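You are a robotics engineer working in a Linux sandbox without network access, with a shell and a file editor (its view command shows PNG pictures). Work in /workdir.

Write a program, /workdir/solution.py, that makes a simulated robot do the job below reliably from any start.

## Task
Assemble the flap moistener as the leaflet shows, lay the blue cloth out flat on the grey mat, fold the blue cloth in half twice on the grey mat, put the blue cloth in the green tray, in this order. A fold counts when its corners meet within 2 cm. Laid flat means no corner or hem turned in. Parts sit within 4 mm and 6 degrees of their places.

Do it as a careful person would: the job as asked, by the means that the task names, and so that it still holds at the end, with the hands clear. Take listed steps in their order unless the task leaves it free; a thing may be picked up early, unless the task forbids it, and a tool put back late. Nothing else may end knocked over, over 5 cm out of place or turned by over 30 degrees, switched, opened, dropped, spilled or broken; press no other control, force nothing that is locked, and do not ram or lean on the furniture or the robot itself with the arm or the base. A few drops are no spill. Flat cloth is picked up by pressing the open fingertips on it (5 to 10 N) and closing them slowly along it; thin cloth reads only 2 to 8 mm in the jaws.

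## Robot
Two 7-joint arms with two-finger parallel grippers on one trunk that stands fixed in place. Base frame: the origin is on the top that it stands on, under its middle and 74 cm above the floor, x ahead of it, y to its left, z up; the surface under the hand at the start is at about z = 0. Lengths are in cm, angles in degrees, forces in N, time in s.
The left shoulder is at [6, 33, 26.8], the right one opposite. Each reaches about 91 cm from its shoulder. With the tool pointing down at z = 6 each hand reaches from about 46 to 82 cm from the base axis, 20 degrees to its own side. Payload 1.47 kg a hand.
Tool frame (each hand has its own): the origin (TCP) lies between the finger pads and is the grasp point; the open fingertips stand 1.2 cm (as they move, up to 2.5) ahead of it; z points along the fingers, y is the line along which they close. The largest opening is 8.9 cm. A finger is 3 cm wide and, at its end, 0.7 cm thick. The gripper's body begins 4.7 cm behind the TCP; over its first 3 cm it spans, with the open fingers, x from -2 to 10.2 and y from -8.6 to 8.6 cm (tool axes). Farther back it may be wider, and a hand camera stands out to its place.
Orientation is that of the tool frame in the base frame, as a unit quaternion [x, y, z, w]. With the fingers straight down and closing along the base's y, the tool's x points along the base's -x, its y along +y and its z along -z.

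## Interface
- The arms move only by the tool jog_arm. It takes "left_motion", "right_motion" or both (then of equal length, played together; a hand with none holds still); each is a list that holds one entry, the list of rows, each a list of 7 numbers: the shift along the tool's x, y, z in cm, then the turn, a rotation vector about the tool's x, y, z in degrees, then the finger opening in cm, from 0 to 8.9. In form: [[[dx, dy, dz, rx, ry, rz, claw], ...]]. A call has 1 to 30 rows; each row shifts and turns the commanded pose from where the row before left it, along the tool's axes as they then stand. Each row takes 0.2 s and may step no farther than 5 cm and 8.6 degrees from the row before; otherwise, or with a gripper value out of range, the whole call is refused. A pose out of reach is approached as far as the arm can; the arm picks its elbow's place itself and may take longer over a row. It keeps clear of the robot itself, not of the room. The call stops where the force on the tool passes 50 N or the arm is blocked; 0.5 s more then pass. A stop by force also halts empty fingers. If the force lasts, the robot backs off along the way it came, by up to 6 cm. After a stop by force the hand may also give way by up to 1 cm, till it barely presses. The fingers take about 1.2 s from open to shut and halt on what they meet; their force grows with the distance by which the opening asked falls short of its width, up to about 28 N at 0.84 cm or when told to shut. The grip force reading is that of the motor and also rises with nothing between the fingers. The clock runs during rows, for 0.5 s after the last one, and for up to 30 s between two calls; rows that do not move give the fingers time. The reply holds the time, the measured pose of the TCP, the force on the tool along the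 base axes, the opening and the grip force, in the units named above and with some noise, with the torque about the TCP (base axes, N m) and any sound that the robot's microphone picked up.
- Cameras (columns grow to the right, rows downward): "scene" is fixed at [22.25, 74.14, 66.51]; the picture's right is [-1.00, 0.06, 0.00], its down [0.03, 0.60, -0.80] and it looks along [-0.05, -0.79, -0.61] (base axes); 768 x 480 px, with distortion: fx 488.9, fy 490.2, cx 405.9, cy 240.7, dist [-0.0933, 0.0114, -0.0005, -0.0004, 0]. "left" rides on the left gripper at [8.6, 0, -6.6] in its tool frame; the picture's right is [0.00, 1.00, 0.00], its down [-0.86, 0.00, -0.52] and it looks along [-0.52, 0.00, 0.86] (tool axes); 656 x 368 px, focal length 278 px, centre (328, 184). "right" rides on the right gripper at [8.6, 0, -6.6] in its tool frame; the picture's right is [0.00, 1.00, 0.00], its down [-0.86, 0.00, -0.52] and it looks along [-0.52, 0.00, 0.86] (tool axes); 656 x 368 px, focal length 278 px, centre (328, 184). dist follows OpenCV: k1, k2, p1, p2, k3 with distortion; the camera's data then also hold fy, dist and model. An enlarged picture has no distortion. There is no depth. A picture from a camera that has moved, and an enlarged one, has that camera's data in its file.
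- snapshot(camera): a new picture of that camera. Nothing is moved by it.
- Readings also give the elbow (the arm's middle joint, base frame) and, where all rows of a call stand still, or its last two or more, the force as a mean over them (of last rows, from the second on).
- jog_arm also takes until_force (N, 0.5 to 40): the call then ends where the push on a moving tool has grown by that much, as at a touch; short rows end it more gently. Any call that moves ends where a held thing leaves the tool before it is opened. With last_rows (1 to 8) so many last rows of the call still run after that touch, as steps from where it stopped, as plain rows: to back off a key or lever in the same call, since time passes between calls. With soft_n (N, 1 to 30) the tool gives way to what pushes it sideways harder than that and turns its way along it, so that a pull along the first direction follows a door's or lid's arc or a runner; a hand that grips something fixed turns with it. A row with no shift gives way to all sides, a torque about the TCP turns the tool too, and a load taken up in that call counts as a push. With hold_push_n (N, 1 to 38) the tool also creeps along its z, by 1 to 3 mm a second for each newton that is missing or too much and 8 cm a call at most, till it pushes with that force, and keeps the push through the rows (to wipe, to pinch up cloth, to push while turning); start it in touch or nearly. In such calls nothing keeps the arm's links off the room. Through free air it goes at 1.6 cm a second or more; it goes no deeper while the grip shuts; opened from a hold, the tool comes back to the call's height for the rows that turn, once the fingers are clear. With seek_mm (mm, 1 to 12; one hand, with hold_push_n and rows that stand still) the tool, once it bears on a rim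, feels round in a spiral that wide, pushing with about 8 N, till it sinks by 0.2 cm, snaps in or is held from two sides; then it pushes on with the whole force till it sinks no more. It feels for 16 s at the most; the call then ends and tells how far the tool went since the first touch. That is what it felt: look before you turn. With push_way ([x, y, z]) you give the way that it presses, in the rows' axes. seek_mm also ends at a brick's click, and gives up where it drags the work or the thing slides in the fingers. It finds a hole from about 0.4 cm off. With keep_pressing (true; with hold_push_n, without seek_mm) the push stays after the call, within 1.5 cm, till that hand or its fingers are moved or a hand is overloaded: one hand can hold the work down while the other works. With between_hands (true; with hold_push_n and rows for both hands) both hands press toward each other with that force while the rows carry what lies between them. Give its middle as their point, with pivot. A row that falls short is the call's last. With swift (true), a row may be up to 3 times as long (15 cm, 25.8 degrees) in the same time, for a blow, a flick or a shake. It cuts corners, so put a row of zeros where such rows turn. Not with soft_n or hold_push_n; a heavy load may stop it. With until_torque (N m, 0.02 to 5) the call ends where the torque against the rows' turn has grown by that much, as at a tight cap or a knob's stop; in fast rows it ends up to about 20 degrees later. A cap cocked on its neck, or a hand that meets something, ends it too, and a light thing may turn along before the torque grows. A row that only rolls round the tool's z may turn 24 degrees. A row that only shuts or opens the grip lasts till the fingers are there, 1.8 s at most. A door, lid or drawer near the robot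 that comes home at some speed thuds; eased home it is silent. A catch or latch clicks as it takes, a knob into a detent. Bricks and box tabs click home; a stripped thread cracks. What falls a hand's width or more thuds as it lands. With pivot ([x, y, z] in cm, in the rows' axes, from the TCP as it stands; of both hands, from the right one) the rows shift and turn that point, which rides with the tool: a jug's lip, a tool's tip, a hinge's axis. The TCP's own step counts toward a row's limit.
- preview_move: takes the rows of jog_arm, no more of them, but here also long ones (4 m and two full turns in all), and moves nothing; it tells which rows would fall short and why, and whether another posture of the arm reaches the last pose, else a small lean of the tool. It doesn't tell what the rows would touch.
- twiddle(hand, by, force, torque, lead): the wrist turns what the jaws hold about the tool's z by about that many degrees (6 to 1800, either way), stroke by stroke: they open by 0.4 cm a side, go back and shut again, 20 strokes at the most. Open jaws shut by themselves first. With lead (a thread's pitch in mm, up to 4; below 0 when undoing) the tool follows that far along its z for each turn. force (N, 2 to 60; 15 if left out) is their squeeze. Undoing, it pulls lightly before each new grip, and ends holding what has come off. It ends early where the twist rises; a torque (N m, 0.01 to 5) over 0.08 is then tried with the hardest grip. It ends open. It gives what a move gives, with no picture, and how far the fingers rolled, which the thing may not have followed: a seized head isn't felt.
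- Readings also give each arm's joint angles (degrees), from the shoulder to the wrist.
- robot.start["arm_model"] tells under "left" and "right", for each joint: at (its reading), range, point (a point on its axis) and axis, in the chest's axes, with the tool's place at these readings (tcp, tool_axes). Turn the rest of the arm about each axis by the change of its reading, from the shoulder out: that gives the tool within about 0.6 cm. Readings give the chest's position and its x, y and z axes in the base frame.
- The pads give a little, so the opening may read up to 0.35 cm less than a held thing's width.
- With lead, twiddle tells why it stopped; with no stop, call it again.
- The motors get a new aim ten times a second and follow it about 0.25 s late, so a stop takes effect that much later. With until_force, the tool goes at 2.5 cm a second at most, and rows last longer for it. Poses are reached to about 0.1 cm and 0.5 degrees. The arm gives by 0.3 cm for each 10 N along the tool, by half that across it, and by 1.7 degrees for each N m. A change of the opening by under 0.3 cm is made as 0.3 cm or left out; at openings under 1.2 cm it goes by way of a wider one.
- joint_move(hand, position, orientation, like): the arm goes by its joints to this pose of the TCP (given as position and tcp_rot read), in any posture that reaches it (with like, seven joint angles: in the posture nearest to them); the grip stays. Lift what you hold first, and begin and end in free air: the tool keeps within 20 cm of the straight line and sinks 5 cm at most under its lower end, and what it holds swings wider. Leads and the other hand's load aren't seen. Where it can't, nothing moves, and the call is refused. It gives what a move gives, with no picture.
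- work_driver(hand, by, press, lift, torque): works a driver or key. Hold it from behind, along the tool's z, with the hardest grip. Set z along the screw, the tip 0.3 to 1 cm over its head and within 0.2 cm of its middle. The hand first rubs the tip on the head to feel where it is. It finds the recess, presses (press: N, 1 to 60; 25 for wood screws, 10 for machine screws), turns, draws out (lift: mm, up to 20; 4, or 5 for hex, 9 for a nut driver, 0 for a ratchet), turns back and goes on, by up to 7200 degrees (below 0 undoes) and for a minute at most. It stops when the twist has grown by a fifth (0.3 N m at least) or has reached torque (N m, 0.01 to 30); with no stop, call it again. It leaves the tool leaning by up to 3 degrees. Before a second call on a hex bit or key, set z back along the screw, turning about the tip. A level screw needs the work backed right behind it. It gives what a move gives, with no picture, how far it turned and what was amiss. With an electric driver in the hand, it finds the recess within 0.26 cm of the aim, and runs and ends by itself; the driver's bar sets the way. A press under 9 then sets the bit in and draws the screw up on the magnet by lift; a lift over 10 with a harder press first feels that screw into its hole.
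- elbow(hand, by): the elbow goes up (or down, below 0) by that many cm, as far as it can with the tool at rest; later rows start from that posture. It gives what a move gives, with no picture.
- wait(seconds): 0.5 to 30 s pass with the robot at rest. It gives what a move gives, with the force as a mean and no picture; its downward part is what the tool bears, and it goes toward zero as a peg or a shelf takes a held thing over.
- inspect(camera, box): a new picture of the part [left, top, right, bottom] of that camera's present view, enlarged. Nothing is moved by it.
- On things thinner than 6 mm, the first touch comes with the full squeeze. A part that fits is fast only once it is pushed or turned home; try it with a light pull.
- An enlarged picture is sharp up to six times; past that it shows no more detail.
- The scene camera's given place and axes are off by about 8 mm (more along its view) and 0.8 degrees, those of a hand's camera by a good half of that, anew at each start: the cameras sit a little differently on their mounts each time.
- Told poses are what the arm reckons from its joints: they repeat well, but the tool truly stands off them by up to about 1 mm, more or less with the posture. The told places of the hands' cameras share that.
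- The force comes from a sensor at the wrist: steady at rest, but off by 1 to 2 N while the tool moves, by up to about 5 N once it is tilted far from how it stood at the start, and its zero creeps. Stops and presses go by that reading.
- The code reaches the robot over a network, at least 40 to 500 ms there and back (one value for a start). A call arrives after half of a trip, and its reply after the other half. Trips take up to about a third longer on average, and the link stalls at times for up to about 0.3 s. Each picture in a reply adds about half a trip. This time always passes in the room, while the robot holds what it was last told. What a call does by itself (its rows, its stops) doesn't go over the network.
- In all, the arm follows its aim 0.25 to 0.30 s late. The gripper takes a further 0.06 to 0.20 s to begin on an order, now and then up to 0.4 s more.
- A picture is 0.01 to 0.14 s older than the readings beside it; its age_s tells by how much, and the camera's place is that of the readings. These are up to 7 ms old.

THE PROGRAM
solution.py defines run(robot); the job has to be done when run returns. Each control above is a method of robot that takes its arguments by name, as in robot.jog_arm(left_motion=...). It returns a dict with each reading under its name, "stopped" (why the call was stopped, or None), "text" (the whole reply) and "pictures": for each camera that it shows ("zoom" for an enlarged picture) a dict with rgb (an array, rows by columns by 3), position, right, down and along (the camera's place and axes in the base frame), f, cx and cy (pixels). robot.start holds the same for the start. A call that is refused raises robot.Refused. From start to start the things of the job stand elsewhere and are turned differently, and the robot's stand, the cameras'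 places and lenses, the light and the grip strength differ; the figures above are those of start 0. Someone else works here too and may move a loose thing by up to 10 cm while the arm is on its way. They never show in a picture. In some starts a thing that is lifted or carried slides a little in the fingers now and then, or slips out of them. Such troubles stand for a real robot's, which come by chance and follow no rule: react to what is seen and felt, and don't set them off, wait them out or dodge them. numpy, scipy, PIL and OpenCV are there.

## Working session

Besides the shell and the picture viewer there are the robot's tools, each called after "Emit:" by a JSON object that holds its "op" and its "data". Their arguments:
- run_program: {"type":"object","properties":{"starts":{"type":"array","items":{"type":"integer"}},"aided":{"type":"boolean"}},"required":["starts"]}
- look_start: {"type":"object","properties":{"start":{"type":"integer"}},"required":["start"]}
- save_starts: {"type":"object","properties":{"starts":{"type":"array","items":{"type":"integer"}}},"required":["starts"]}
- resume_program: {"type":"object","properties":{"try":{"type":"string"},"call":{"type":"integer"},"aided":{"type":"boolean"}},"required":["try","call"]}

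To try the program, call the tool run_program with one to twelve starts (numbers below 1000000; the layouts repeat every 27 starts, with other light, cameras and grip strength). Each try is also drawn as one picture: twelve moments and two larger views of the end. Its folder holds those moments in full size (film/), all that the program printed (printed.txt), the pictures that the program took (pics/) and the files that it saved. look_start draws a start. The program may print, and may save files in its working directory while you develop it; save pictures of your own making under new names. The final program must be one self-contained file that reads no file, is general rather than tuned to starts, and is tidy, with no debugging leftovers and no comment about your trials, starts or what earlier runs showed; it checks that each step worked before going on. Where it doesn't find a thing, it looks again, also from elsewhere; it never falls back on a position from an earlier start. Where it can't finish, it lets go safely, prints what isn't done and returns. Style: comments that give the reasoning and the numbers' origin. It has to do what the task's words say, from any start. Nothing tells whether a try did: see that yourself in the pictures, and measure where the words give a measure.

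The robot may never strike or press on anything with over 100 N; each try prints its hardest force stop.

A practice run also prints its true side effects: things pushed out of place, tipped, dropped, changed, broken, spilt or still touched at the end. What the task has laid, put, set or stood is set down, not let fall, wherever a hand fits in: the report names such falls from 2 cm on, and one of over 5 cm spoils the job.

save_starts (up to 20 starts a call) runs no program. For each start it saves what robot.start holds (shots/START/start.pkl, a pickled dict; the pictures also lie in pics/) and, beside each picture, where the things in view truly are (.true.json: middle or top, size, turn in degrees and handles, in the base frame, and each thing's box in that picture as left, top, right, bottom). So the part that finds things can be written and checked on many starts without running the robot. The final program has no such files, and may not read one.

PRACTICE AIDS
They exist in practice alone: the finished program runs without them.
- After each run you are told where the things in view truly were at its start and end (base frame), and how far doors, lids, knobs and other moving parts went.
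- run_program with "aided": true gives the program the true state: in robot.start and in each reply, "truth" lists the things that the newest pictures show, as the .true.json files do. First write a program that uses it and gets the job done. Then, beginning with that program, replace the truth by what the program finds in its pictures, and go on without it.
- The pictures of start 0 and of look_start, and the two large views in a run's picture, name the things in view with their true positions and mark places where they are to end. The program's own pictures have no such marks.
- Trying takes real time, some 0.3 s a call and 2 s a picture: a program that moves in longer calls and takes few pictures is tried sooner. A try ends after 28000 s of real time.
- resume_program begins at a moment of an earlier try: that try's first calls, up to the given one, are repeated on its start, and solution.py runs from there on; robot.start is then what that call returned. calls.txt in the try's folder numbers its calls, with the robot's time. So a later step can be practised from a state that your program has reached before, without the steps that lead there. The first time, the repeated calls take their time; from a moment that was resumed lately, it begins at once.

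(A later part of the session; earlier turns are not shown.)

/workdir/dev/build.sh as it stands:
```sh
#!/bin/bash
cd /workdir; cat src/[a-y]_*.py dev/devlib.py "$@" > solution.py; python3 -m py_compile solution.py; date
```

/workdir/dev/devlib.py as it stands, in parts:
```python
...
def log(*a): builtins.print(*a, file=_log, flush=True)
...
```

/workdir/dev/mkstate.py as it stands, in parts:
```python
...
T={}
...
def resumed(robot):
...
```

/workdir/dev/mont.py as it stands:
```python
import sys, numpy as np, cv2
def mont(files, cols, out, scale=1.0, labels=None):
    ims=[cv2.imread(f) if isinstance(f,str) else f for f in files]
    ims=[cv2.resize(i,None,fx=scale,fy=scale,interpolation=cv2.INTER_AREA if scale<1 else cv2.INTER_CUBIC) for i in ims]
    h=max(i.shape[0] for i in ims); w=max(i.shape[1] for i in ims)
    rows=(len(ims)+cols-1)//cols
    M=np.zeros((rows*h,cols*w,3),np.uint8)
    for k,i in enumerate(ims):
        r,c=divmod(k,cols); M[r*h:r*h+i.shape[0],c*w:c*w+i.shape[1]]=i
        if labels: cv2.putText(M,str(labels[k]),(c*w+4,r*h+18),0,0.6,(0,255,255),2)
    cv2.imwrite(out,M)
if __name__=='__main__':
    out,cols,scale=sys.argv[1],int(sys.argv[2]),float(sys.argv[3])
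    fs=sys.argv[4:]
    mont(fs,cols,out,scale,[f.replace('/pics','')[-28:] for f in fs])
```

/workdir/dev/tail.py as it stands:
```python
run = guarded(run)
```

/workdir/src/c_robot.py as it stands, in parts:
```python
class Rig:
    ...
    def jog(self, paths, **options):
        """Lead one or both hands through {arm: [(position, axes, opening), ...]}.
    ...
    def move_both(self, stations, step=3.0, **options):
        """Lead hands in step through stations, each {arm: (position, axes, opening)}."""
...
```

```bash
cd /workdir && cat src/c_robot.py
```

```text
class Rig:
    """Both arms, with what is known of the things round them."""

    def __init__(self, robot):
        self.robot = robot
        self.arms = {name: Arm(name, robot.start) for name in HANDS}
        self.obstacles = {}

    def other(self, arm):
        return self.arms["left" if arm.name == "right" else "right"]

    # ---- clearance ----

    def clearance(self, arm, q, opening, skip=(), other=None, load=None):
        """The least gap of the arm in posture q to the room, the mast, itself and `other`.

        `other` holds the other arm's spheres and `load` those of a held thing, in tool axes.
        Gaps to the robot count 1 cm less, as its own guard keeps about that margin.
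        """
        if q is None:
            return -99.0
        links, body, fingers = arm.spheres(q, opening)
        hand = np.vstack([body, fingers])
        if load is not None:
            p, r = arm.chain(q)[:2]
            hand = np.vstack([hand, np.c_[load[:, :3] @ r.T + p, load[:, 3]]])
        moving = np.vstack([links[arm.link_of >= 2], hand])
        least = min(gap(moving, MAST), gap(hand, links[arm.link_of <= 3]),
                    gap(links[arm.link_of == 6], links[arm.link_of <= 2]) + 1.0) - 1.0
        if other is not None:
            least = min(least, gap(moving, other) - 1.0)
        least = min(least, float((body[:, 2] - body[:, 3]).min()) + 1.0)
        for name, thing in self.obstacles.items():
            if name not in skip:
                least = min(least, float((thing.distance(moving[:, :3]) - moving[:, 3]).min()))
        return least

    def bulk(self, arm, q=None, opening=None):
        """All of an arm's spheres, as it stands or in posture q, for the other arm to keep off.

        The guard stops an arm about 2 cm sooner before the other's base and shoulder.
        """
        links, body, fingers = arm.spheres(arm.q if q is None else q,
                                           arm.claw if opening is None else opening)
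        links[arm.link_of <= 2, 3] += 2.0
        return np.vstack([links, body, fingers])

    def trunk(self, arm):
        """The part of bulk() that stays where it is in any posture."""
        return arm.shape[arm.link_of <= 1] + (0, 0, 0, 2.0)

    def best_posture(self, arm, p, r, opening, skip=(), other=None, enough=2.5):
        """(clearance, posture) for a pose; the elbow swings aside only where that gains room."""
        best = (-99.0, None)
        for swing in (0, 30, -30, 55, -55):
            q = arm.posture(p, r, swing)
            room = self.clearance(arm, q, opening, skip, other)
            room = min(room, enough) - abs(swing) / 40 if swing else room
            if room > best[0]:
                best = (room, q)
            if best[0] >= enough - abs(swing) / 40 or (q is None and dist(p[:2], arm.base) > 30):
                break
        return best

    # ---- calls ----

    def take(self, reply):
        for arm in self.arms.values():
            arm.read(reply)
        return reply

    def jog(self, paths, **options):
        """Lead one or both hands through {arm: [(position, axes, opening), ...]}.

        Returns why the robot stopped, or None; raises Trouble where an arm fell short.
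        """
        count = max(len(path) for path in paths.values())
        for first in range(0, count, 30):
            motions = {}
            for arm, path in paths.items():
                rows = []
                for index in range(first, min(first + 30, count)):
                    p, r, claw = path[min(index, len(path) - 1)]
                    rows.append([*(arm.aim_r.T @ (p - arm.aim_p)).tolist(),
                                 *rotvec(arm.aim_r.T @ r).tolist(), float(claw)])
                    arm.aim_p, arm.aim_r, arm.claw = p, r, claw
                motions[arm.name + "_motion"] = [rows]
            reply = self.take(self.robot.jog_arm(**motions, **options))
            short = "out of reach" in reply["text"]
            for arm in paths:
                astray = dist(arm.aim_p, arm.p) > 0.7
                if short or astray or reply["stopped"] or "hold_push_n" in options:
                    arm.aim_p, arm.aim_r = arm.p, arm.r
            if reply["stopped"]:
                return reply["stopped"]
            if short and any(dist(arm.p, path[min(first + 29, len(path) - 1)][0]) > 0.7
                             for arm, path in paths.items()):
                raise Trouble("an arm cannot reach its aim")
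        return None

    @staticmethod
    def line(start, end, step=4.0, count=None):
        """Poses along the straight way between two (position, axes, opening)."""
        (p0, r0, c0), (p1, r1, c1) = start, end
        swing = rotvec(r0.T @ r1)
        count = count or int(max(1, np.ceil(dist(p0, p1) / step),
                                 np.ceil(np.linalg.norm(swing) / 8.0)))
        return [(p0 + (np.asarray(p1) - p0) * s, r0 @ from_rotvec(swing * s), c0 + (c1 - c0) * s)
                for s in np.arange(1, count + 1) / count]

    def move(self, arm, p=None, r=None, claw=None, step=4.0, **options):
        """Go straight to a pose; what is left out stays as it is."""
        claw = arm.claw if claw is None else claw
        end = (arm.aim_p if p is None else np.asarray(p, float),
               arm.aim_r if r is None else r, claw)
        return self.jog({arm: self.line((arm.aim_p, arm.aim_r, claw), end, step)}, **options)

    def move_both(self, stations, step=3.0, **options):
        """Lead hands in step through stations, each {arm: (position, axes, opening)}."""
        now = {arm: (arm.aim_p, arm.aim_r, arm.claw) for arm in stations[0]}
        paths = {arm: [] for arm in now}
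        for station in stations:
            count = max(len(self.line(now[arm], station[arm], step)) for arm in now)
            for arm in now:
                paths[arm] += self.line(now[arm], station[arm], count=count)
            now = station
        return self.jog(paths, **options)

    def settle(self, arm, p, r, within=0.03):
        """Trim the pose until the joints report it: a plain move may end 1 mm and 0.5 deg off."""
        for _ in range(3):
            if dist(arm.p, p) < within and np.linalg.norm(rotvec(arm.r.T @ r)) < 0.3:
                break
            arm.aim_p, arm.aim_r = arm.p, arm.r
            self.move(arm, p, r)

    def repose(self, arm, q):
        """Bring the arm into posture q by its joints."""
        p, r = arm.chain(q)[:2]
        try:
            self.take(self.robot.joint_move(
                hand=arm.name, position=p.tolist(), like=q.tolist(),
                orientation=Rotation.from_matrix(r).as_quat().tolist()))
        except self.robot.Refused as refusal:
            raise Trouble(f"the {arm.name} arm cannot change its posture: {refusal}") from None
        arm.aim_p, arm.aim_r = (p, r) if dist(p, arm.p) < 0.5 else (arm.p, arm.r)

    # ---- ways through the room ----

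    def sweep(self, arm, q0, q1):
        """Postures from q0 to q1, so close together that each is one row from the last."""
        count = 1
        while True:
            qs = np.linspace(q0, q1, count + 1)
            poses = [arm.chain(q)[:2] for q in qs]
            worst = max(max(dist(a[0], b[0]) / 4.2, np.linalg.norm(rotvec(a[1].T @ b[1])) / 7.8)
                        for a, b in zip(poses, poses[1:]))
            if worst <= 1:
                return list(qs[1:])
            count = max(count + 1, int(count * worst))

    def climb(self, arm, q, height, drift):
        """Postures that take the tool up to this height, or None.

        Close to the robot it also drifts forward, out from under the shoulders.
        """
        p, r = arm.chain(q)[:2]
        top, qs = at(p[:2] + (drift * (p[0] < 22), 0), max(height, p[2])), [q]
        if dist(p, top) > 0.2:
            for point in np.linspace(p, top, int(np.ceil(dist(p, top) / 4)) + 1)[1:]:
                qs.append(arm.follow(point, r, qs[-1]))
                if qs[-1] is None:
                    return None
        return qs

    def route(self, arm, goal, opening, other, skip=(), load=None):
        """Postures of the lowest safe way, up, across by the joints and down; or None."""
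        def room(q):
            return self.clearance(arm, q, opening, skip, other, load)

        start = arm.follow(arm.aim_p, arm.aim_r, arm.q)
        start = arm.q if start is None else start
        # Close to its ends the way may be as tight as they are.
        at_start, at_goal = min(room(start) - 0.5, 2.0), min(room(goal) - 0.5, 2.0)
        low = min(arm.p[2], arm.chain(goal)[0][2])
        best, heights = (-1.2, None), [h for h in (7, 9, 11, 14, 18, 24, 31, 38, 45) if h > low + 1]
        for drift, height in itertools.product((0, 12), [low] + heights):
            rise, fall = (self.climb(arm, q, height, drift) for q in (start, goal))
            if rise is None or fall is None:
                continue
            upright = min(min(map(room, rise)) - at_start, min(map(room, fall)) - at_goal)
            for across in self.crossings(arm, rise[-1], fall[-1]):
                if min(arm.chain(q)[0][2] for q in across) < min(height - 1.0, 14):
                    continue
                spare = min(upright, min(map(room, across)) - max(min(at_start, at_goal), 1.0))
                if spare > best[0]:
                    best = (spare, rise[1:] + across + fall[-2::-1])
                if spare >= 0:
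                    return best[1]
        return best[1]

    def crossings(self, arm, q0, q1):
        """Ways between two postures: direct, then bowed outward round the mast or the base."""
        middle = (q0 + q1) / 2
        p, r = arm.chain(middle)[:2]
        p[2] = max(p[2], min(arm.chain(q)[0][2] for q in (q0, q1)))
        out = at(unit(p[:2] - arm.base), 0)
        for shift in (0 * out, 6 * out, -6 * out, 12 * out, np.array([12.0, 0, 0])):
            via = arm.follow(p + shift, r, middle)
            if via is not None:
                yield self.sweep(arm, q0, via) + self.sweep(arm, via, q1)

    def fixed_bulk(self, arm):
        """The spheres of an arm that others must go round: an idle arm makes way but its base."""
        return self.bulk(arm) if arm.busy else self.trunk(arm)

    def make_way(self, arm, spheres):
        """Swing an idle arm aside, unless it is well clear of these spheres already."""
        def moving(q):
            return self.bulk(arm, q)[np.count_nonzero(arm.link_of <= 2):]

        if arm.busy or gap(moving(arm.q), spheres) > 8:
            return
        other, parks = self.bulk(self.other(arm)), []
        for bearing, radius in itertools.product(range(-135, 136, 15), (30, 40)):
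            pose = at(arm.base + radius * way(bearing), 36), hand_down(bearing)
            q = arm.posture(*pose)
            if self.clearance(arm, q, FULL_OPEN, (), other) > 3:
                aside = min(gap(moving(q), spheres), 12)
                parks.append((aside - np.abs(q - arm.q)[:4].max() / 25, q, pose))
        for _, q, pose in sorted(parks, key=lambda park: -park[0])[:6]:
            postures = self.route(arm, q, arm.opening, other)
            if postures is not None:
                return self.drive(arm, postures, (*pose, arm.claw))
        raise Trouble(f"the {arm.name} arm cannot make way")

    def travel(self, arm, p, r, claw=None, skip=(), load=None, also_clear=None):
        """Take the hand to a pose anywhere, round the known obstacles and the other arm."""
        claw = arm.claw if claw is None else claw
        p, widest, other = np.asarray(p, float), max(claw, arm.opening), self.other(arm)
        goal = self.best_posture(arm, p, r, claw, skip, self.fixed_bulk(other))[1]
        postures = None if goal is None else self.route(
            arm, goal, widest, self.fixed_bulk(other), skip, load)
        if postures is not None and not other.busy:
            swept = [self.bulk(arm, q, widest) for q in postures[::-2]]
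            self.make_way(other, np.vstack(swept + ([] if also_clear is None else [also_clear])))
            postures = self.route(arm, goal, widest, self.bulk(other), skip, load)
        if postures is None:
            raise Trouble(f"the {arm.name} arm has no free way to {np.round(p)}")
        self.drive(arm, postures, (p, r, claw))

    def drive(self, arm, postures, end):
        path = [(*arm.chain(q)[:2], end[2]) for q in postures[:-1]] + [end]
        path = [pose for a, b in zip([(arm.aim_p, arm.aim_r, end[2])] + path, path)
                for pose in self.line(a, b, 4.8)]
        stopped = self.jog({arm: path})
        if stopped:
            raise Trouble(stopped)
        # The robot picks the elbow's place itself; bring it back where it has wandered.
        if abs(arm.q[2] - postures[-1][2]) > 28 and arm.p[2] > 12 and not arm.busy:
            try:
                self.repose(arm, postures[-1])
            except Trouble:
                pass

    # ---- looking ----

    def look(self, arm, points=None):
        """A view from this hand's camera; enlarged to these points, if any are given."""
        if points is None:
            picture = self.robot.snapshot(camera=arm.name)["pictures"][arm.name]
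        else:
            box = arm.frame_round(points)
            picture = self.robot.inspect(camera=arm.name, box=box)["pictures"]["zoom"]
        own, other = arm.spheres(arm.q, arm.opening)[0][arm.link_of <= 4], self.other(arm)
        view = View(picture, arm, np.vstack([MAST, own, *other.spheres(other.q, other.opening)]))
        if "leaflet" in self.obstacles:
            hide_leaflet(view, self.obstacles["leaflet"])
        return view

    def look_down(self, points, distance, enlarge=False, not_from=None):
        """Take an idle hand to where its camera shows these points well, and return its view."""
        middle, options = np.mean(points, axis=0), []
        for arm in [arm for arm in self.arms.values() if not arm.busy]:
            other = self.fixed_bulk(self.other(arm))
            for side, tilt in itertools.product(range(0, 360, 30), (0, 12, 24)):
                # The fingers fill the foot of the picture, so the points go 7 degrees higher up.
                r = hand_down(side, CAMERA_LEAN - 7 - tilt)
                eye = middle - distance * (r @ turn((0, 1, 0), 7 - CAMERA_LEAN))[:, 2]
                p = eye - r @ CAMERA_AT
                q = arm.posture(p, r)
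                room = self.clearance(arm, q, FULL_OPEN, (), other)
                if room < 1.5 or (not_from is not None and dist(eye, not_from) < distance / 4):
                    continue
                sight = np.vstack([beads(eye + (x - eye) * 0.3, x + UP * 2, 1.5) for x in points])
                robot = np.vstack([MAST, other, self.bulk(arm, q)[:np.sum(arm.link_of <= 4)]])
                score = (min(room, 3) + min(gap(sight, robot), 0) - tilt / 20
                         - np.abs(q - arm.q).max() / 80 - max(abs(q[6]) - 110, 0) / 30)
                options.append((score, arm, p, r, sight))
        for _, arm, p, r, sight in sorted(options, key=lambda option: -option[0])[:4]:
            try:
                self.travel(arm, p, r, FULL_OPEN, also_clear=sight)
                return self.look(arm, points if enlarge else None)
            except Trouble:
                continue
        raise Trouble(f"no hand gets a view of {np.round(middle)}")
```

```bash
cd /workdir/dev && python3 mkstate.py 023_start11 && cat > exp15.py <<'EOF'
def zoom(robot, p, half=8, tag=''):
    pic = robot.snapshot(camera='scene')['pictures']['scene']
    d = np.asarray(p) - pic['position']; z = d @ pic['along']; u = pic['cx'] + pic['f'] * (d @ pic['right']) / z; v = pic['cy'] + pic['f'] * (d @ pic['down']) / z
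    h = half * pic['f'] / z
    robot.inspect(camera='scene', box=[float(max(u - h * 1.6, 0)), float(max(v - h, 0)), float(min(u + h * 1.6, 767)), float(min(v + h, 479))])
    t = robot.T['blue cloth']; log(robot.n, tag, t['own_corners'], t['lies_open'])
def run(robot):
    robot, rig, mat = resumed(robot); L, R = rig.arms.values()
    rig.move_both([{a: (a.aim_p + (0, -14, 4), a.aim_r, 0) for a in (L, R)}], 2)
    robot.wait(seconds=2)
    c = (30, 21, 18)
    zoom(robot, c, 20, 'hang')
    for k in range(2):
        robot.wait(seconds=30); zoom(robot, c, 20, 'wait')
    for k in range(2):
        rig.jog({a: [(a.aim_p + (0, dy, dz), a.aim_r, 0) for dy, dz in ((5, 0), (-7, 3), (7, -2), (-7, 3), (5, 0), (0, 0), (0, 0))] for a in (L, R)}, swift=True)
        robot.wait(seconds=3); zoom(robot, c, 20, 'shake')
EOF
./build.sh dev/state.py dev/exp15.py dev/tail.py; cat last.sh show.py | head -30
```

```text
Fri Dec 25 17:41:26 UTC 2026
#!/bin/bash
# log and montage of the newest run: last.sh cols scale [pattern]
cd /workdir; date; d=$(ls -d runs/* | sort -t/ -k2 -n | tail -1); echo $d; cut -c1-${W:-300} $d/log.txt | tail -${N:-60}; cd $d/pics; python3 /workdir/dev/mont.py /workdir/view/a.png ${1:-3} ${2:-0.8} $(ls *.png | grep -v ^000 | grep -E "${3:-.}" | tail -${M:-30})
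from tops import *
# show.py cols scale run:n,n,n ...   pictures with the fitted edges drawn in
ims=[];lab=[]
for a in sys.argv[3:]:
    run,ns=a.split(':'); run=[d for d in sorted(os.listdir('/workdir/runs')) if d.endswith(run) or d==run][-1]; run='/workdir/runs/'+run; F=[]
    if os.path.exists(run+'/fits.pkl'):
        f=open(run+'/fits.pkl','rb')
        while True:
            try: F.append(pickle.load(f))
            except EOFError: break
    ns=[int(n) for n in ns.split(',')]
    for d in pics(run):
        if d['n'] in ns:
            im=np.ascontiguousarray(d['pic']['rgb'][...,::-1]).copy(); t=''
            for x in F:
                if x['n']==d['n']:
                    t+=' %s %.2f'%(x['name'],x['share'])
                    for (u,v),s in zip(np.clip(x['u'],-999,9999),x['shown']): cv2.circle(im,(int(u*8),int(v*8)),7,(0,255,0) if s else (0,0,255),-1,cv2.LINE_AA,3)
            ims.append(im); lab.append('%s:%d%s'%(run.split('start')[1],d['n'],t))
mont(ims,int(sys.argv[1]),'/workdir/view/a.png',float(sys.argv[2]),lab)
```

Emit:
{"op": "resume_program", "data": {"try": "023_start11", "call": 81, "aided": true}}

```text
start 11: the program ran to its end; ended at 293 s after 19 calls; force stops 0; side effects: blotting cloth is still touched; picture: runs/024_start11/film.png
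truly, at the start (base frame, cm): moistener foot middle [23.6, -11.7, 0.8], turned -170.0 degrees; blue well middle [42.4, -24.7, 2.6], turned 147.0 degrees; felt wick middle [7.2, -19.4, 0.9], turned 45.0 degrees; white roller middle [26.8, -24.9, 2.2], turned -5.0 degrees; steel collar middle [38.2, -8.8, 0.6], turned -111.0 degrees; blue cloth middle [24.7, 22.6, 2.1], its own corners [[20.3, 21.7, 0.1], [25.9, 11.3, 0.6], [21.8, 22.0, 4.9], [20.5, 32.9, 0.3]], 27% lying open; grey mat top [28.3, 19.0, 0.0], turned -90.0 degrees; green tray top [31.8, -42.2, 0.4], turned -87.0 degrees; moistener leaflet middle [59.2, -14.8, 13.3], turned -89.0 degrees; roller chock middle [27.0, -24.9, 0.6], turned -96.0 degrees; green tray middle [31.8, -42.2, 1.1], turned -87.0 degrees
truly, at the end (base frame, cm): moistener foot middle [23.6, -11.7, 0.8], turned -170.0 degrees; blue well middle [42.4, -24.7, 2.6], turned 147.0 degrees; felt wick middle [7.2, -19.4, 0.9], turned 45.0 degrees; white roller middle [26.8, -24.9, 2.2], turned -5.0 degrees; steel collar middle [38.2, -8.8, 0.6], turned -111.0 degrees; blue cloth middle [31.4, 21.4, 24.1], its own corners [[17.9, 20.9, 9.9], [44.0, 23.6, 13.0], [41.0, 21.1, 33.5], [19.3, 21.2, 34.1]], 11% lying open; grey mat top [28.3, 19.0, 0.0], turned -90.0 degrees
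```

```bash
cd /workdir/dev && ./last.sh 2 0.9 zoom
```

```text
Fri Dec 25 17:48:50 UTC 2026
runs/024_start11
5 hang [[18.5, 20.5, 9.9], [43.5, 22.4, 13.6], [40.9, 20.8, 33.4], [19.2, 21.2, 34.0]] 0.1
8 wait [[18.5, 20.6, 9.9], [43.5, 22.4, 13.6], [40.9, 20.8, 33.4], [19.2, 21.2, 34.0]] 0.1
11 wait [[18.5, 20.6, 9.9], [43.5, 22.4, 13.6], [40.9, 20.8, 33.4], [19.2, 21.2, 34.0]] 0.1
15 shake [[18.0, 20.9, 9.9], [43.9, 22.9, 13.1], [40.9, 20.9, 33.4], [19.2, 21.2, 34.1]] 0.1
19 shake [[17.9, 21.0, 9.9], [44.1, 23.5, 13.0], [41.0, 21.1, 33.5], [19.3, 21.2, 34.1]] 0.11
```

View /workdir/view/a.png

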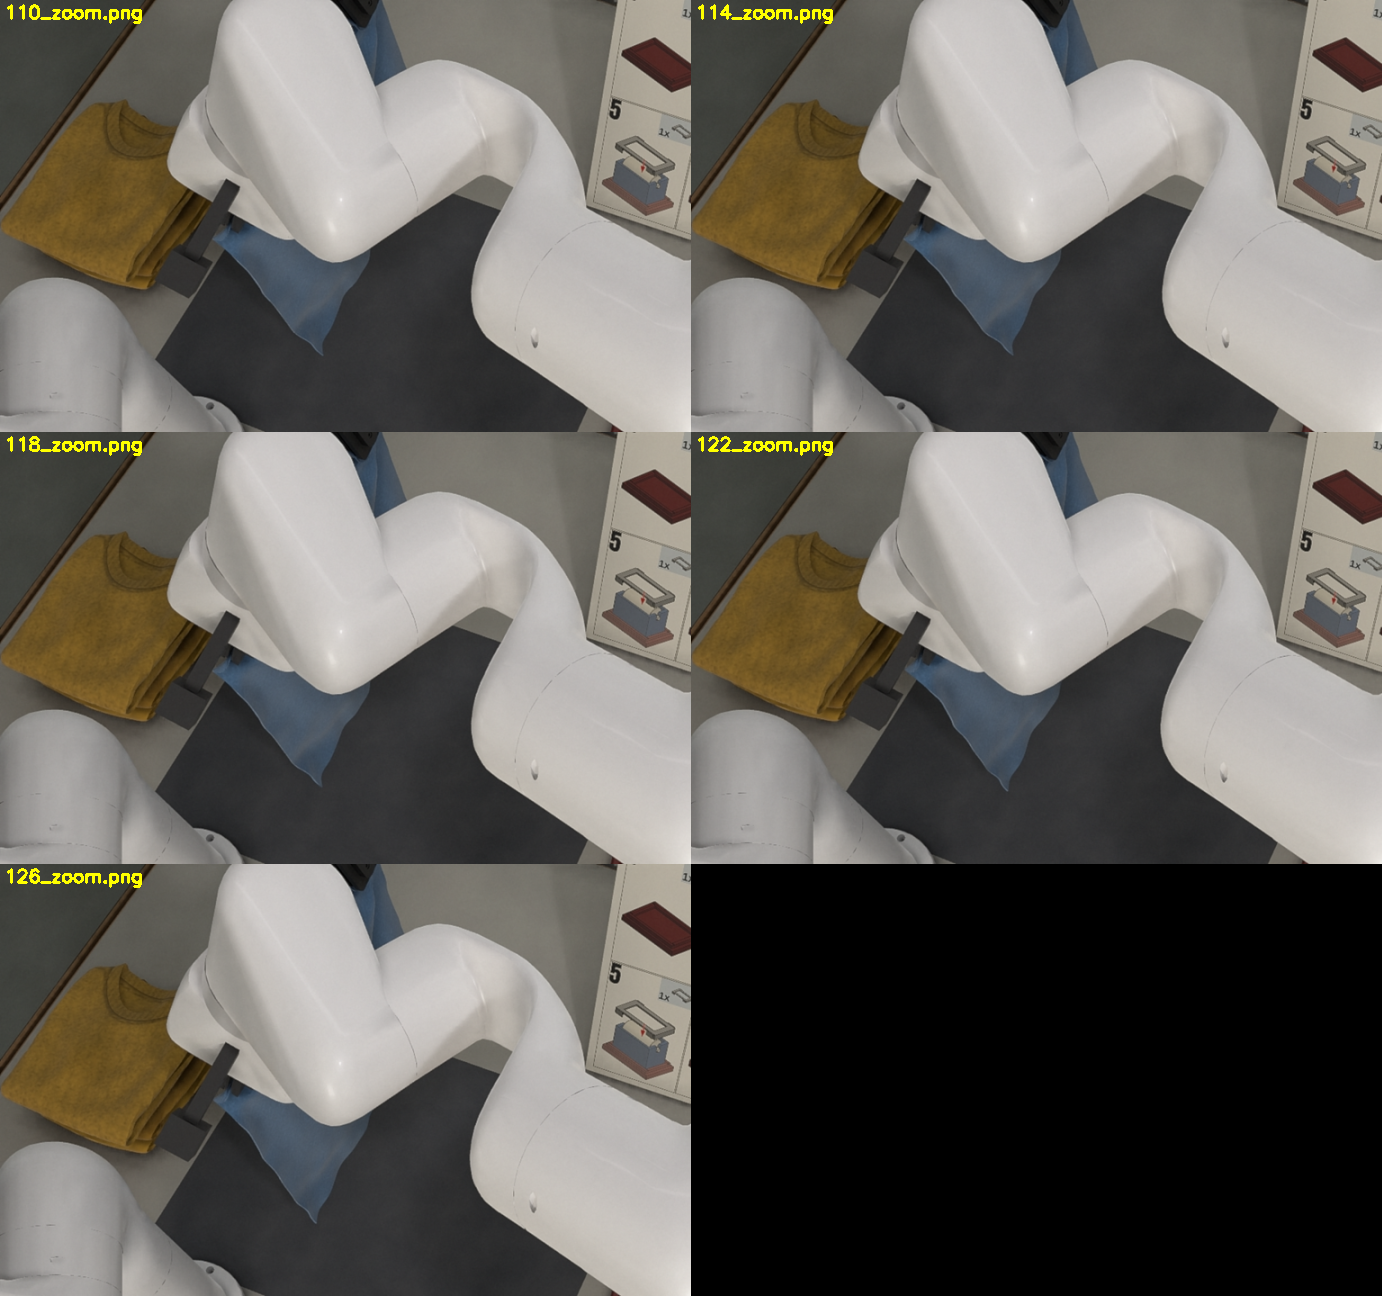

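```bash
cd /workdir/dev; grep -n "PINCH" ../src_v1/j_cloth.py | head; for s in 1 5 9 13 14 2 20 23 3 25 6; do [ -d ../runs/020_start$s ] && (echo == $s; grep -E "look truth|pinch" ../runs/020_start$s/log.txt | cut -c1-150 | head -14); done 2>/dev/null | head -120
```

```text
7:CORNER_PINCH = (3.0, 3.3)    # the jaws' opening, and how far inside the inner finger stands
8:HEM_PINCH = (3.4, 3.6)
166:    HELD_IN = CORNER_PINCH[1] / np.sqrt(2)       # a held corner leaves the jaws this far inside
276:            grips = {arm: Grip(c.xy, c.inward, CORNER_PINCH) for arm, c in zip(self.arms, corners)}
306:                    yield Grip(corner.xy + along * HEM_OFF, left_of(along) * sense, HEM_PINCH)
307:            yield Grip(corner.xy, corner.inward, CORNER_PINCH)
355:        grip, best = Grip(corner.xy, corner.inward, CORNER_PINCH), (-3.0, None)
407:        grips = [Grip(corner, unit(quad.mean(axis=0) - corner), CORNER_PINCH) for corner in quad]
439:            grip, goal = (Grip(a, unit(b - a), HEM_PINCH) for a, b in ((start, end), (end, start)))
466:            grip = Grip(edge + left_of(out) * aside, -out, HEM_PINCH)
== 1
24 look truth [[20.6, 22.4, 0.1], [25.5, 10.9, 0.2], [22.1, 20.7, 4.4], [19.8, 28.8, 0.1]] 0.22 6.5
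30 pinched left +0.0 [25.49 16.9   0.36] o 0.36 f [ 0.8 -0.5  7.6] 
39 pinched right +0.0 [34.34 20.47  0.17] o 0.12 f [ 0.  -0.9  6.8] 
51 look truth [[46.1, -6.7, 0.1], [49.1, 4.9, 2.7], [47.1, 12.3, 2.3], [36.2, -2.0, 0.1]] 0.26 6.1
57 pinched left +0.0 [42.27 -1.2   0.37] o 0.75 f [1.5 1.1 7.8] 
68 look truth [[41.2, 27.4, 3.1], [40.5, 25.7, 0.2], [36.0, 16.7, 0.1], [34.6, 18.1, 1.3]] 0.27 4.5
76 pinched left +0.0 [46.68 32.63  0.55] o 0.57 f [0.7 1.4 8.3] 
77 pinched right +0.0 [36.99 19.73  0.25] o 0.00 f [-0.8 -1.8  6.7] 
80 pinched right +0.6 [37.29 20.64  0.27] o 0.09 f [ 0.1 -1.7  6.7] 
87 look truth [[53.8, 21.0, 0.3], [51.3, 28.6, 0.8], [51.5, 33.1, 0.1], [50.5, 24.7, 0.3]] 0.21 6.0
93 pinched left +0.0 [48.39 32.22  0.47] o 0.27 f [-1.2  1.3  7.3] 
104 look truth [[40.8, 20.3, 0.1], [42.5, 29.9, 0.1], [37.0, 31.2, 3.2], [35.3, 30.8, 0.1]] 0.2 5.8
110 pinched left +0.0 [42.89 25.75  0.23] o 0.36 f [ 1.1 -1.2  6.3] 
== 5
25 look truth [[25.7, 25.3, 0.1], [28.1, 12.7, 0.9], [26.0, 23.3, 5.3], [24.8, 31.8, 0.1]] 0.22 6.6
31 pinched left +0.0 [27.57 15.13  0.2 ] o 0.19 f [ 0.3 -1.3  5.6] 
40 pinched right +0.0 [19.45 19.57  0.11] o 0.24 f [-1.6 -1.   7.7] 
48 look truth [[42.8, 20.7, 0.6], [47.5, 47.0, 2.3], [49.9, 21.2, 0.1], [23.4, 18.6, 0.1]] 0.54 3.3
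56 pinched left +0.0 [24.71 20.16  0.18] o 0.29 f [ 0.2 -1.2  4.3] 
57 pinched right +0.0 [47.27 23.16  0.11] o 0.19 f [ 1.  -0.9  6. ] 
66 look truth [[14.3, 5.2, 0.1], [42.7, 5.0, 0.4], [41.4, 32.2, 1.3], [15.5, 32.3, 1.4]] 0.97 1.4
73 pinched left +0.0 [16.3   7.07  0.21] o 0.19 f [-0.1 -0.2  6.4] 
74 pinched right +0.0 [41.06  7.19  0.12] o 0.24 f [ 1.  -1.4  7.1] 
83 look truth [[15.1, 31.4, 0.1], [42.4, 30.8, 1.5], [44.0, 4.2, 0.1], [16.8, 3.2, 0.1]] 1.0 1.5
91 pinched left +0.0 [18.52  4.98  0.18] o 0.24 f [-2.2 -0.8  8.9] 
92 pinched right +0.0 [42.27  6.23  0.34] o 0.00 f [ 0.6 -0.2  6. ] 
95 pinched right +0.6 [41.42  6.75  0.29] o 0.29 f [-0.1 -1.7  6.8] 
105 look truth [[15.6, 5.0, 0.1], [42.8, 7.1, 0.1], [41.9, 32.6, 1.9], [16.8, 32.1, 1.2]] 0.97 1.9
== 13
25 look truth [[21.4, 24.4, 0.4], [24.5, 12.3, 0.2], [22.0, 21.9, 4.5], [22.3, 32.1, 0.1]] 0.22 6.5
33 pinched left +0.0 [25.03 29.99  0.52] o 0.23 f [-2.3  1.   8.7] 
34 pinched right +0.0 [24.42 15.24  0.16] o 0.23 f [-0.1 -2.   7.9] 
44 look truth [[30.7, 20.5, 0.1], [17.5, 4.5, 0.1], [18.6, 22.2, 2.8], [19.5, 39.0, 0.1]] 0.4 3.2
51 pinched left +0.0 [18.39 10.71  0.22] o 0.32 f [2.1 0.9 8.2] 
64 look truth [[38.3, 20.4, 1.8], [27.8, 32.7, 1.7], [27.7, 30.0, 1.4], [34.6, 23.6, 0.1]] 0.26 4.2
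70 pinched left +0.0 [36.71 25.6   0.56] o 0.52 f [ 2.1  0.7 10.7] 
82 look truth [[36.5, 28.7, 4.6], [33.1, 32.1, 1.7], [37.4, 26.1, 0.1], [38.5, 28.5, 1.6]] 0.17 6.1
87 pinched left +0.0 [38.36 33.39  0.7 ] o 0.79 f [-0.7  1.4  6.5] 
99 look truth [[40.6, 25.3, 2.4], [34.6, 30.3, 1.8], [35.8, 28.2, 0.1], [35.7, 26.2, 1.5]] 0.2 5.2
104 pinched left +0.0 [43.04 29.29  0.63] o 0.29 f [ 1.4 -0.8  5.8] 
== 14
24 look truth [[26.9, 23.0, 0.2], [28.1, 11.1, 0.2], [27.2, 22.6, 4.8], [26.1, 30.6, 0.1]] 0.26 6.3
30 pinched left +0.0 [35.5  27.78  0.29] o 0.32 f [-0.4  0.7  8.3] 
40 pinched right +0.0 [25.87 11.67  0.42] o 0.36 f [-1.9 -1.1  7.4] 
48 look truth [[21.8, 6.4, 0.1], [22.2, 11.2, 0.1], [42.4, 26.7, 0.1], [41.2, 26.9, 0.3]] 0.47 1.9
56 pinched left +0.0 [39.89 26.54  0.29] o 0.20 f [ 1.8 -0.1  5.7] 
57 pinched right +0.0 [21.9   9.13  0.21] o 0.08 f [ 0.  -1.7  7.1] 
73 look truth [[47.8, -9.0, 0.1], [36.7, 4.7, 0.1], [55.4, -9.4, 2.6], [50.1, -3.1, 3.9]] 0.27 5.3
79 pinched left +0.0 [52.19 -8.14  0.24] o 0.24 f [ 1.  -2.2  5.7] 
89 pinched right +0.0 [16.27 14.78  0.19] o 0.15 f [-1.2 -0.8  7.9] 
99 look truth [[5.9, 12.5, 1.9], [19.9, 18.9, 0.2], [31.9, 42.0, 1.3], [32.6, 14.4, 0.6]] 0.5 1.9
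107 pinched left +0.0 [ 8.95 13.91  0.44] o 0.36 f [ 0.5 -1.6  6. ] 
108 pinched right +0.0 [30.79 16.59  0.19] o 0.24 f [ 1.6 -0.3  7. ] 
118 look truth [[16.9, 36.5, 1.0], [14.3, 12.3, 1.9], [40.4, 6.2, 0.1], [41.2, 32.3, 1.6]] 0.88 1.9
128 pinched left +0.0 [38.68  8.23  0.2 ] o 0.24 f [ 1.4 -1.9  5.3] 
== 23
24 look truth [[23.8, 23.4, 1.0], [26.3, 12.1, 0.2], [24.0, 23.7, 5.5], [24.5, 33.7, 0.1]] 0.24 6.4
30 pinched left +0.0 [26.58 14.99  0.19] o 0.24 f [-1.7 -1.7  9.1] 
39 pinched right +0.0 [18.07 11.52  0.18] o 0.24 f [-1.1 -1.4  6.5] 
47 look truth [[25.4, 20.9, 0.1], [32.7, 34.3, 0.4], [31.7, 11.0, 0.2], [7.8, 12.4, 0.1]] 0.41 2.8
54 pinched left +0.0 [31.9  33.62  0.27] o 0.24 f [0.3 1.6 6.2] 
55 pinched right +0.0 [29.99 13.57  0.19] o 0.17 f [ 1.  -1.1  6. ] 
63 look truth [[39.1, 36.6, 0.5], [13.6, 33.3, 0.4], [13.7, 9.4, 0.6], [41.1, 10.1, 1.4]] 0.86 2.9
71 pinched left +0.0 [38.18 33.73  0.42] o 0.12 f [-1.1  0.8  8.2] 
72 pinched right +0.0 [38.56 10.86  0.17] o 0.36 f [ 1.1 -1.8  7.6] 
84 look truth [[54.4, 14.6, 0.4], [44.5, 10.3, 0.1], [44.3, 5.2, 0.1], [54.3, 11.8, 2.9]] 0.22 5.8
89 pinched left +0.0 [47.24 21.21  0.42] o 0.29 f [0.1 1.1 6.1] 
108 look truth [[24.7, 27.3, 2.8], [30.7, 28.2, 3.2], [27.6, 13.6, 0.3], [21.6, 26.0, 1.1]] 0.25 6.6
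116 pinched left +0.0 [25.9  35.26  0.38] o 1.01 f [-0.3  2.2  8.9] 
117 pinched right +0.0 [26.38 16.43  0.19] o 0.19 f [ 0.8 -2.   7.8] 
== 3
29 look truth [[9.0, -9.0, 0.3], [19.6, -15.6, 0.2], [11.3, -12.6, 4.6], [5.7, -2.5, 0.1]] 0.22 7.1
37 pinched left +0.0 [12.72 -0.26  0.69] o 0.36 f [1.3 1.7 7.2] 
38 pinched right +0.0 [ 17.36 -13.55   0.2 ] o 0.24 f [ 1.  -1.5  8.4] 
46 look truth [[15.5, -11.7, 0.1], [29.4, -15.1, 0.1], [18.2, -8.8, 2.6], [15.4, 5.4, 0.1]] 0.35 5.6
54 pinched left +0.0 [14.81  2.74  0.45] o 0.36 f [-0.8 -0.3  4.4] 
55 pinched right +0.0 [ 23.5  -15.81   0.35] o 0.24 f [-0.4 -1.8  7.2] 
70 look truth [[13.7, -17.5, 0.1], [24.0, -27.3, 0.6], [19.3, -2.4, 0.3], [3.0, -5.4, 3.0]] 0.35 5.6
78 pinched left +0.0 [17.6  -4.96  0.2 ] o 0.16 f [0.7 2.1 7. ] 
79 pinched right +0.0 [ 22.27 -24.76   0.52] o 0.36 f [-0.7  1.   5. ] 
88 look truth [[31.2, -16.2, 0.1], [19.4, -29.7, 1.7], [3.1, -11.1, 0.3], [26.9, 2.3, 0.6]] 0.7 3.7
95 pinched left +0.0 [  6.04 -11.85   0.4 ] o 0.04 f [-0.7  0.1  7.5] 
98 pinched left +0.6 [  7.11 -11.8    0.41] o 0.20 f [-0.2  0.5  7.6] 
99 pinched right +0.0 [25.97  0.32  0.18] o 0.28 f [0.2 1.6 7.1] 
107 look truth [[39.4, -11.2, 0.1], [18.9, -29.9, 0.6], [1.7, -9.7, 1.5], [20.0, 7.1, 0.6]] 0.95 1.7
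== 25
28 look truth [[8.8, -6.1, 1.1], [19.1, -13.9, 0.2], [9.7, -8.0, 5.4], [5.7, 4.1, 0.1]] 0.23 6.3
34 pinched left +0.0 [15.47 -8.97  0.5 ] o 0.33 f [1.9 0.1 5.4] 
47 look truth [[10.4, 4.2, 1.2], [23.2, 16.6, 0.3], [17.4, 18.1, 0.9], [14.8, 12.7, 0.2]] 0.28 4.7
55 pinched left +0.0 [18.17 23.69  0.77] o 0.24 f [2.6 1.2 8.6] 
56 pinched right +0.0 [11.08  7.49  0.65] o 0.40 f [-0.3 -1.9  8.4] 
65 look truth [[20.4, -28.4, 3.0], [19.3, -15.3, 0.6], [3.2, -16.1, 0.3], [24.3, -5.6, 0.1]] 0.51 3.1
72 pinched left +0.0 [  3.45 -12.24   0.5 ] o 0.35 f [-1.4  0.5  6.4] 
73 pinched right +0.0 [ 18.45 -28.54   0.9 ] o 0.24 f [-0.8 -2.   7.5] 
```

```bash
cd /workdir/dev && python3 outs.py 3 1.4 020_start5:66,83,105 020_start3:107 020_start23:63 020_start14:118
```

```text
(no output)
```

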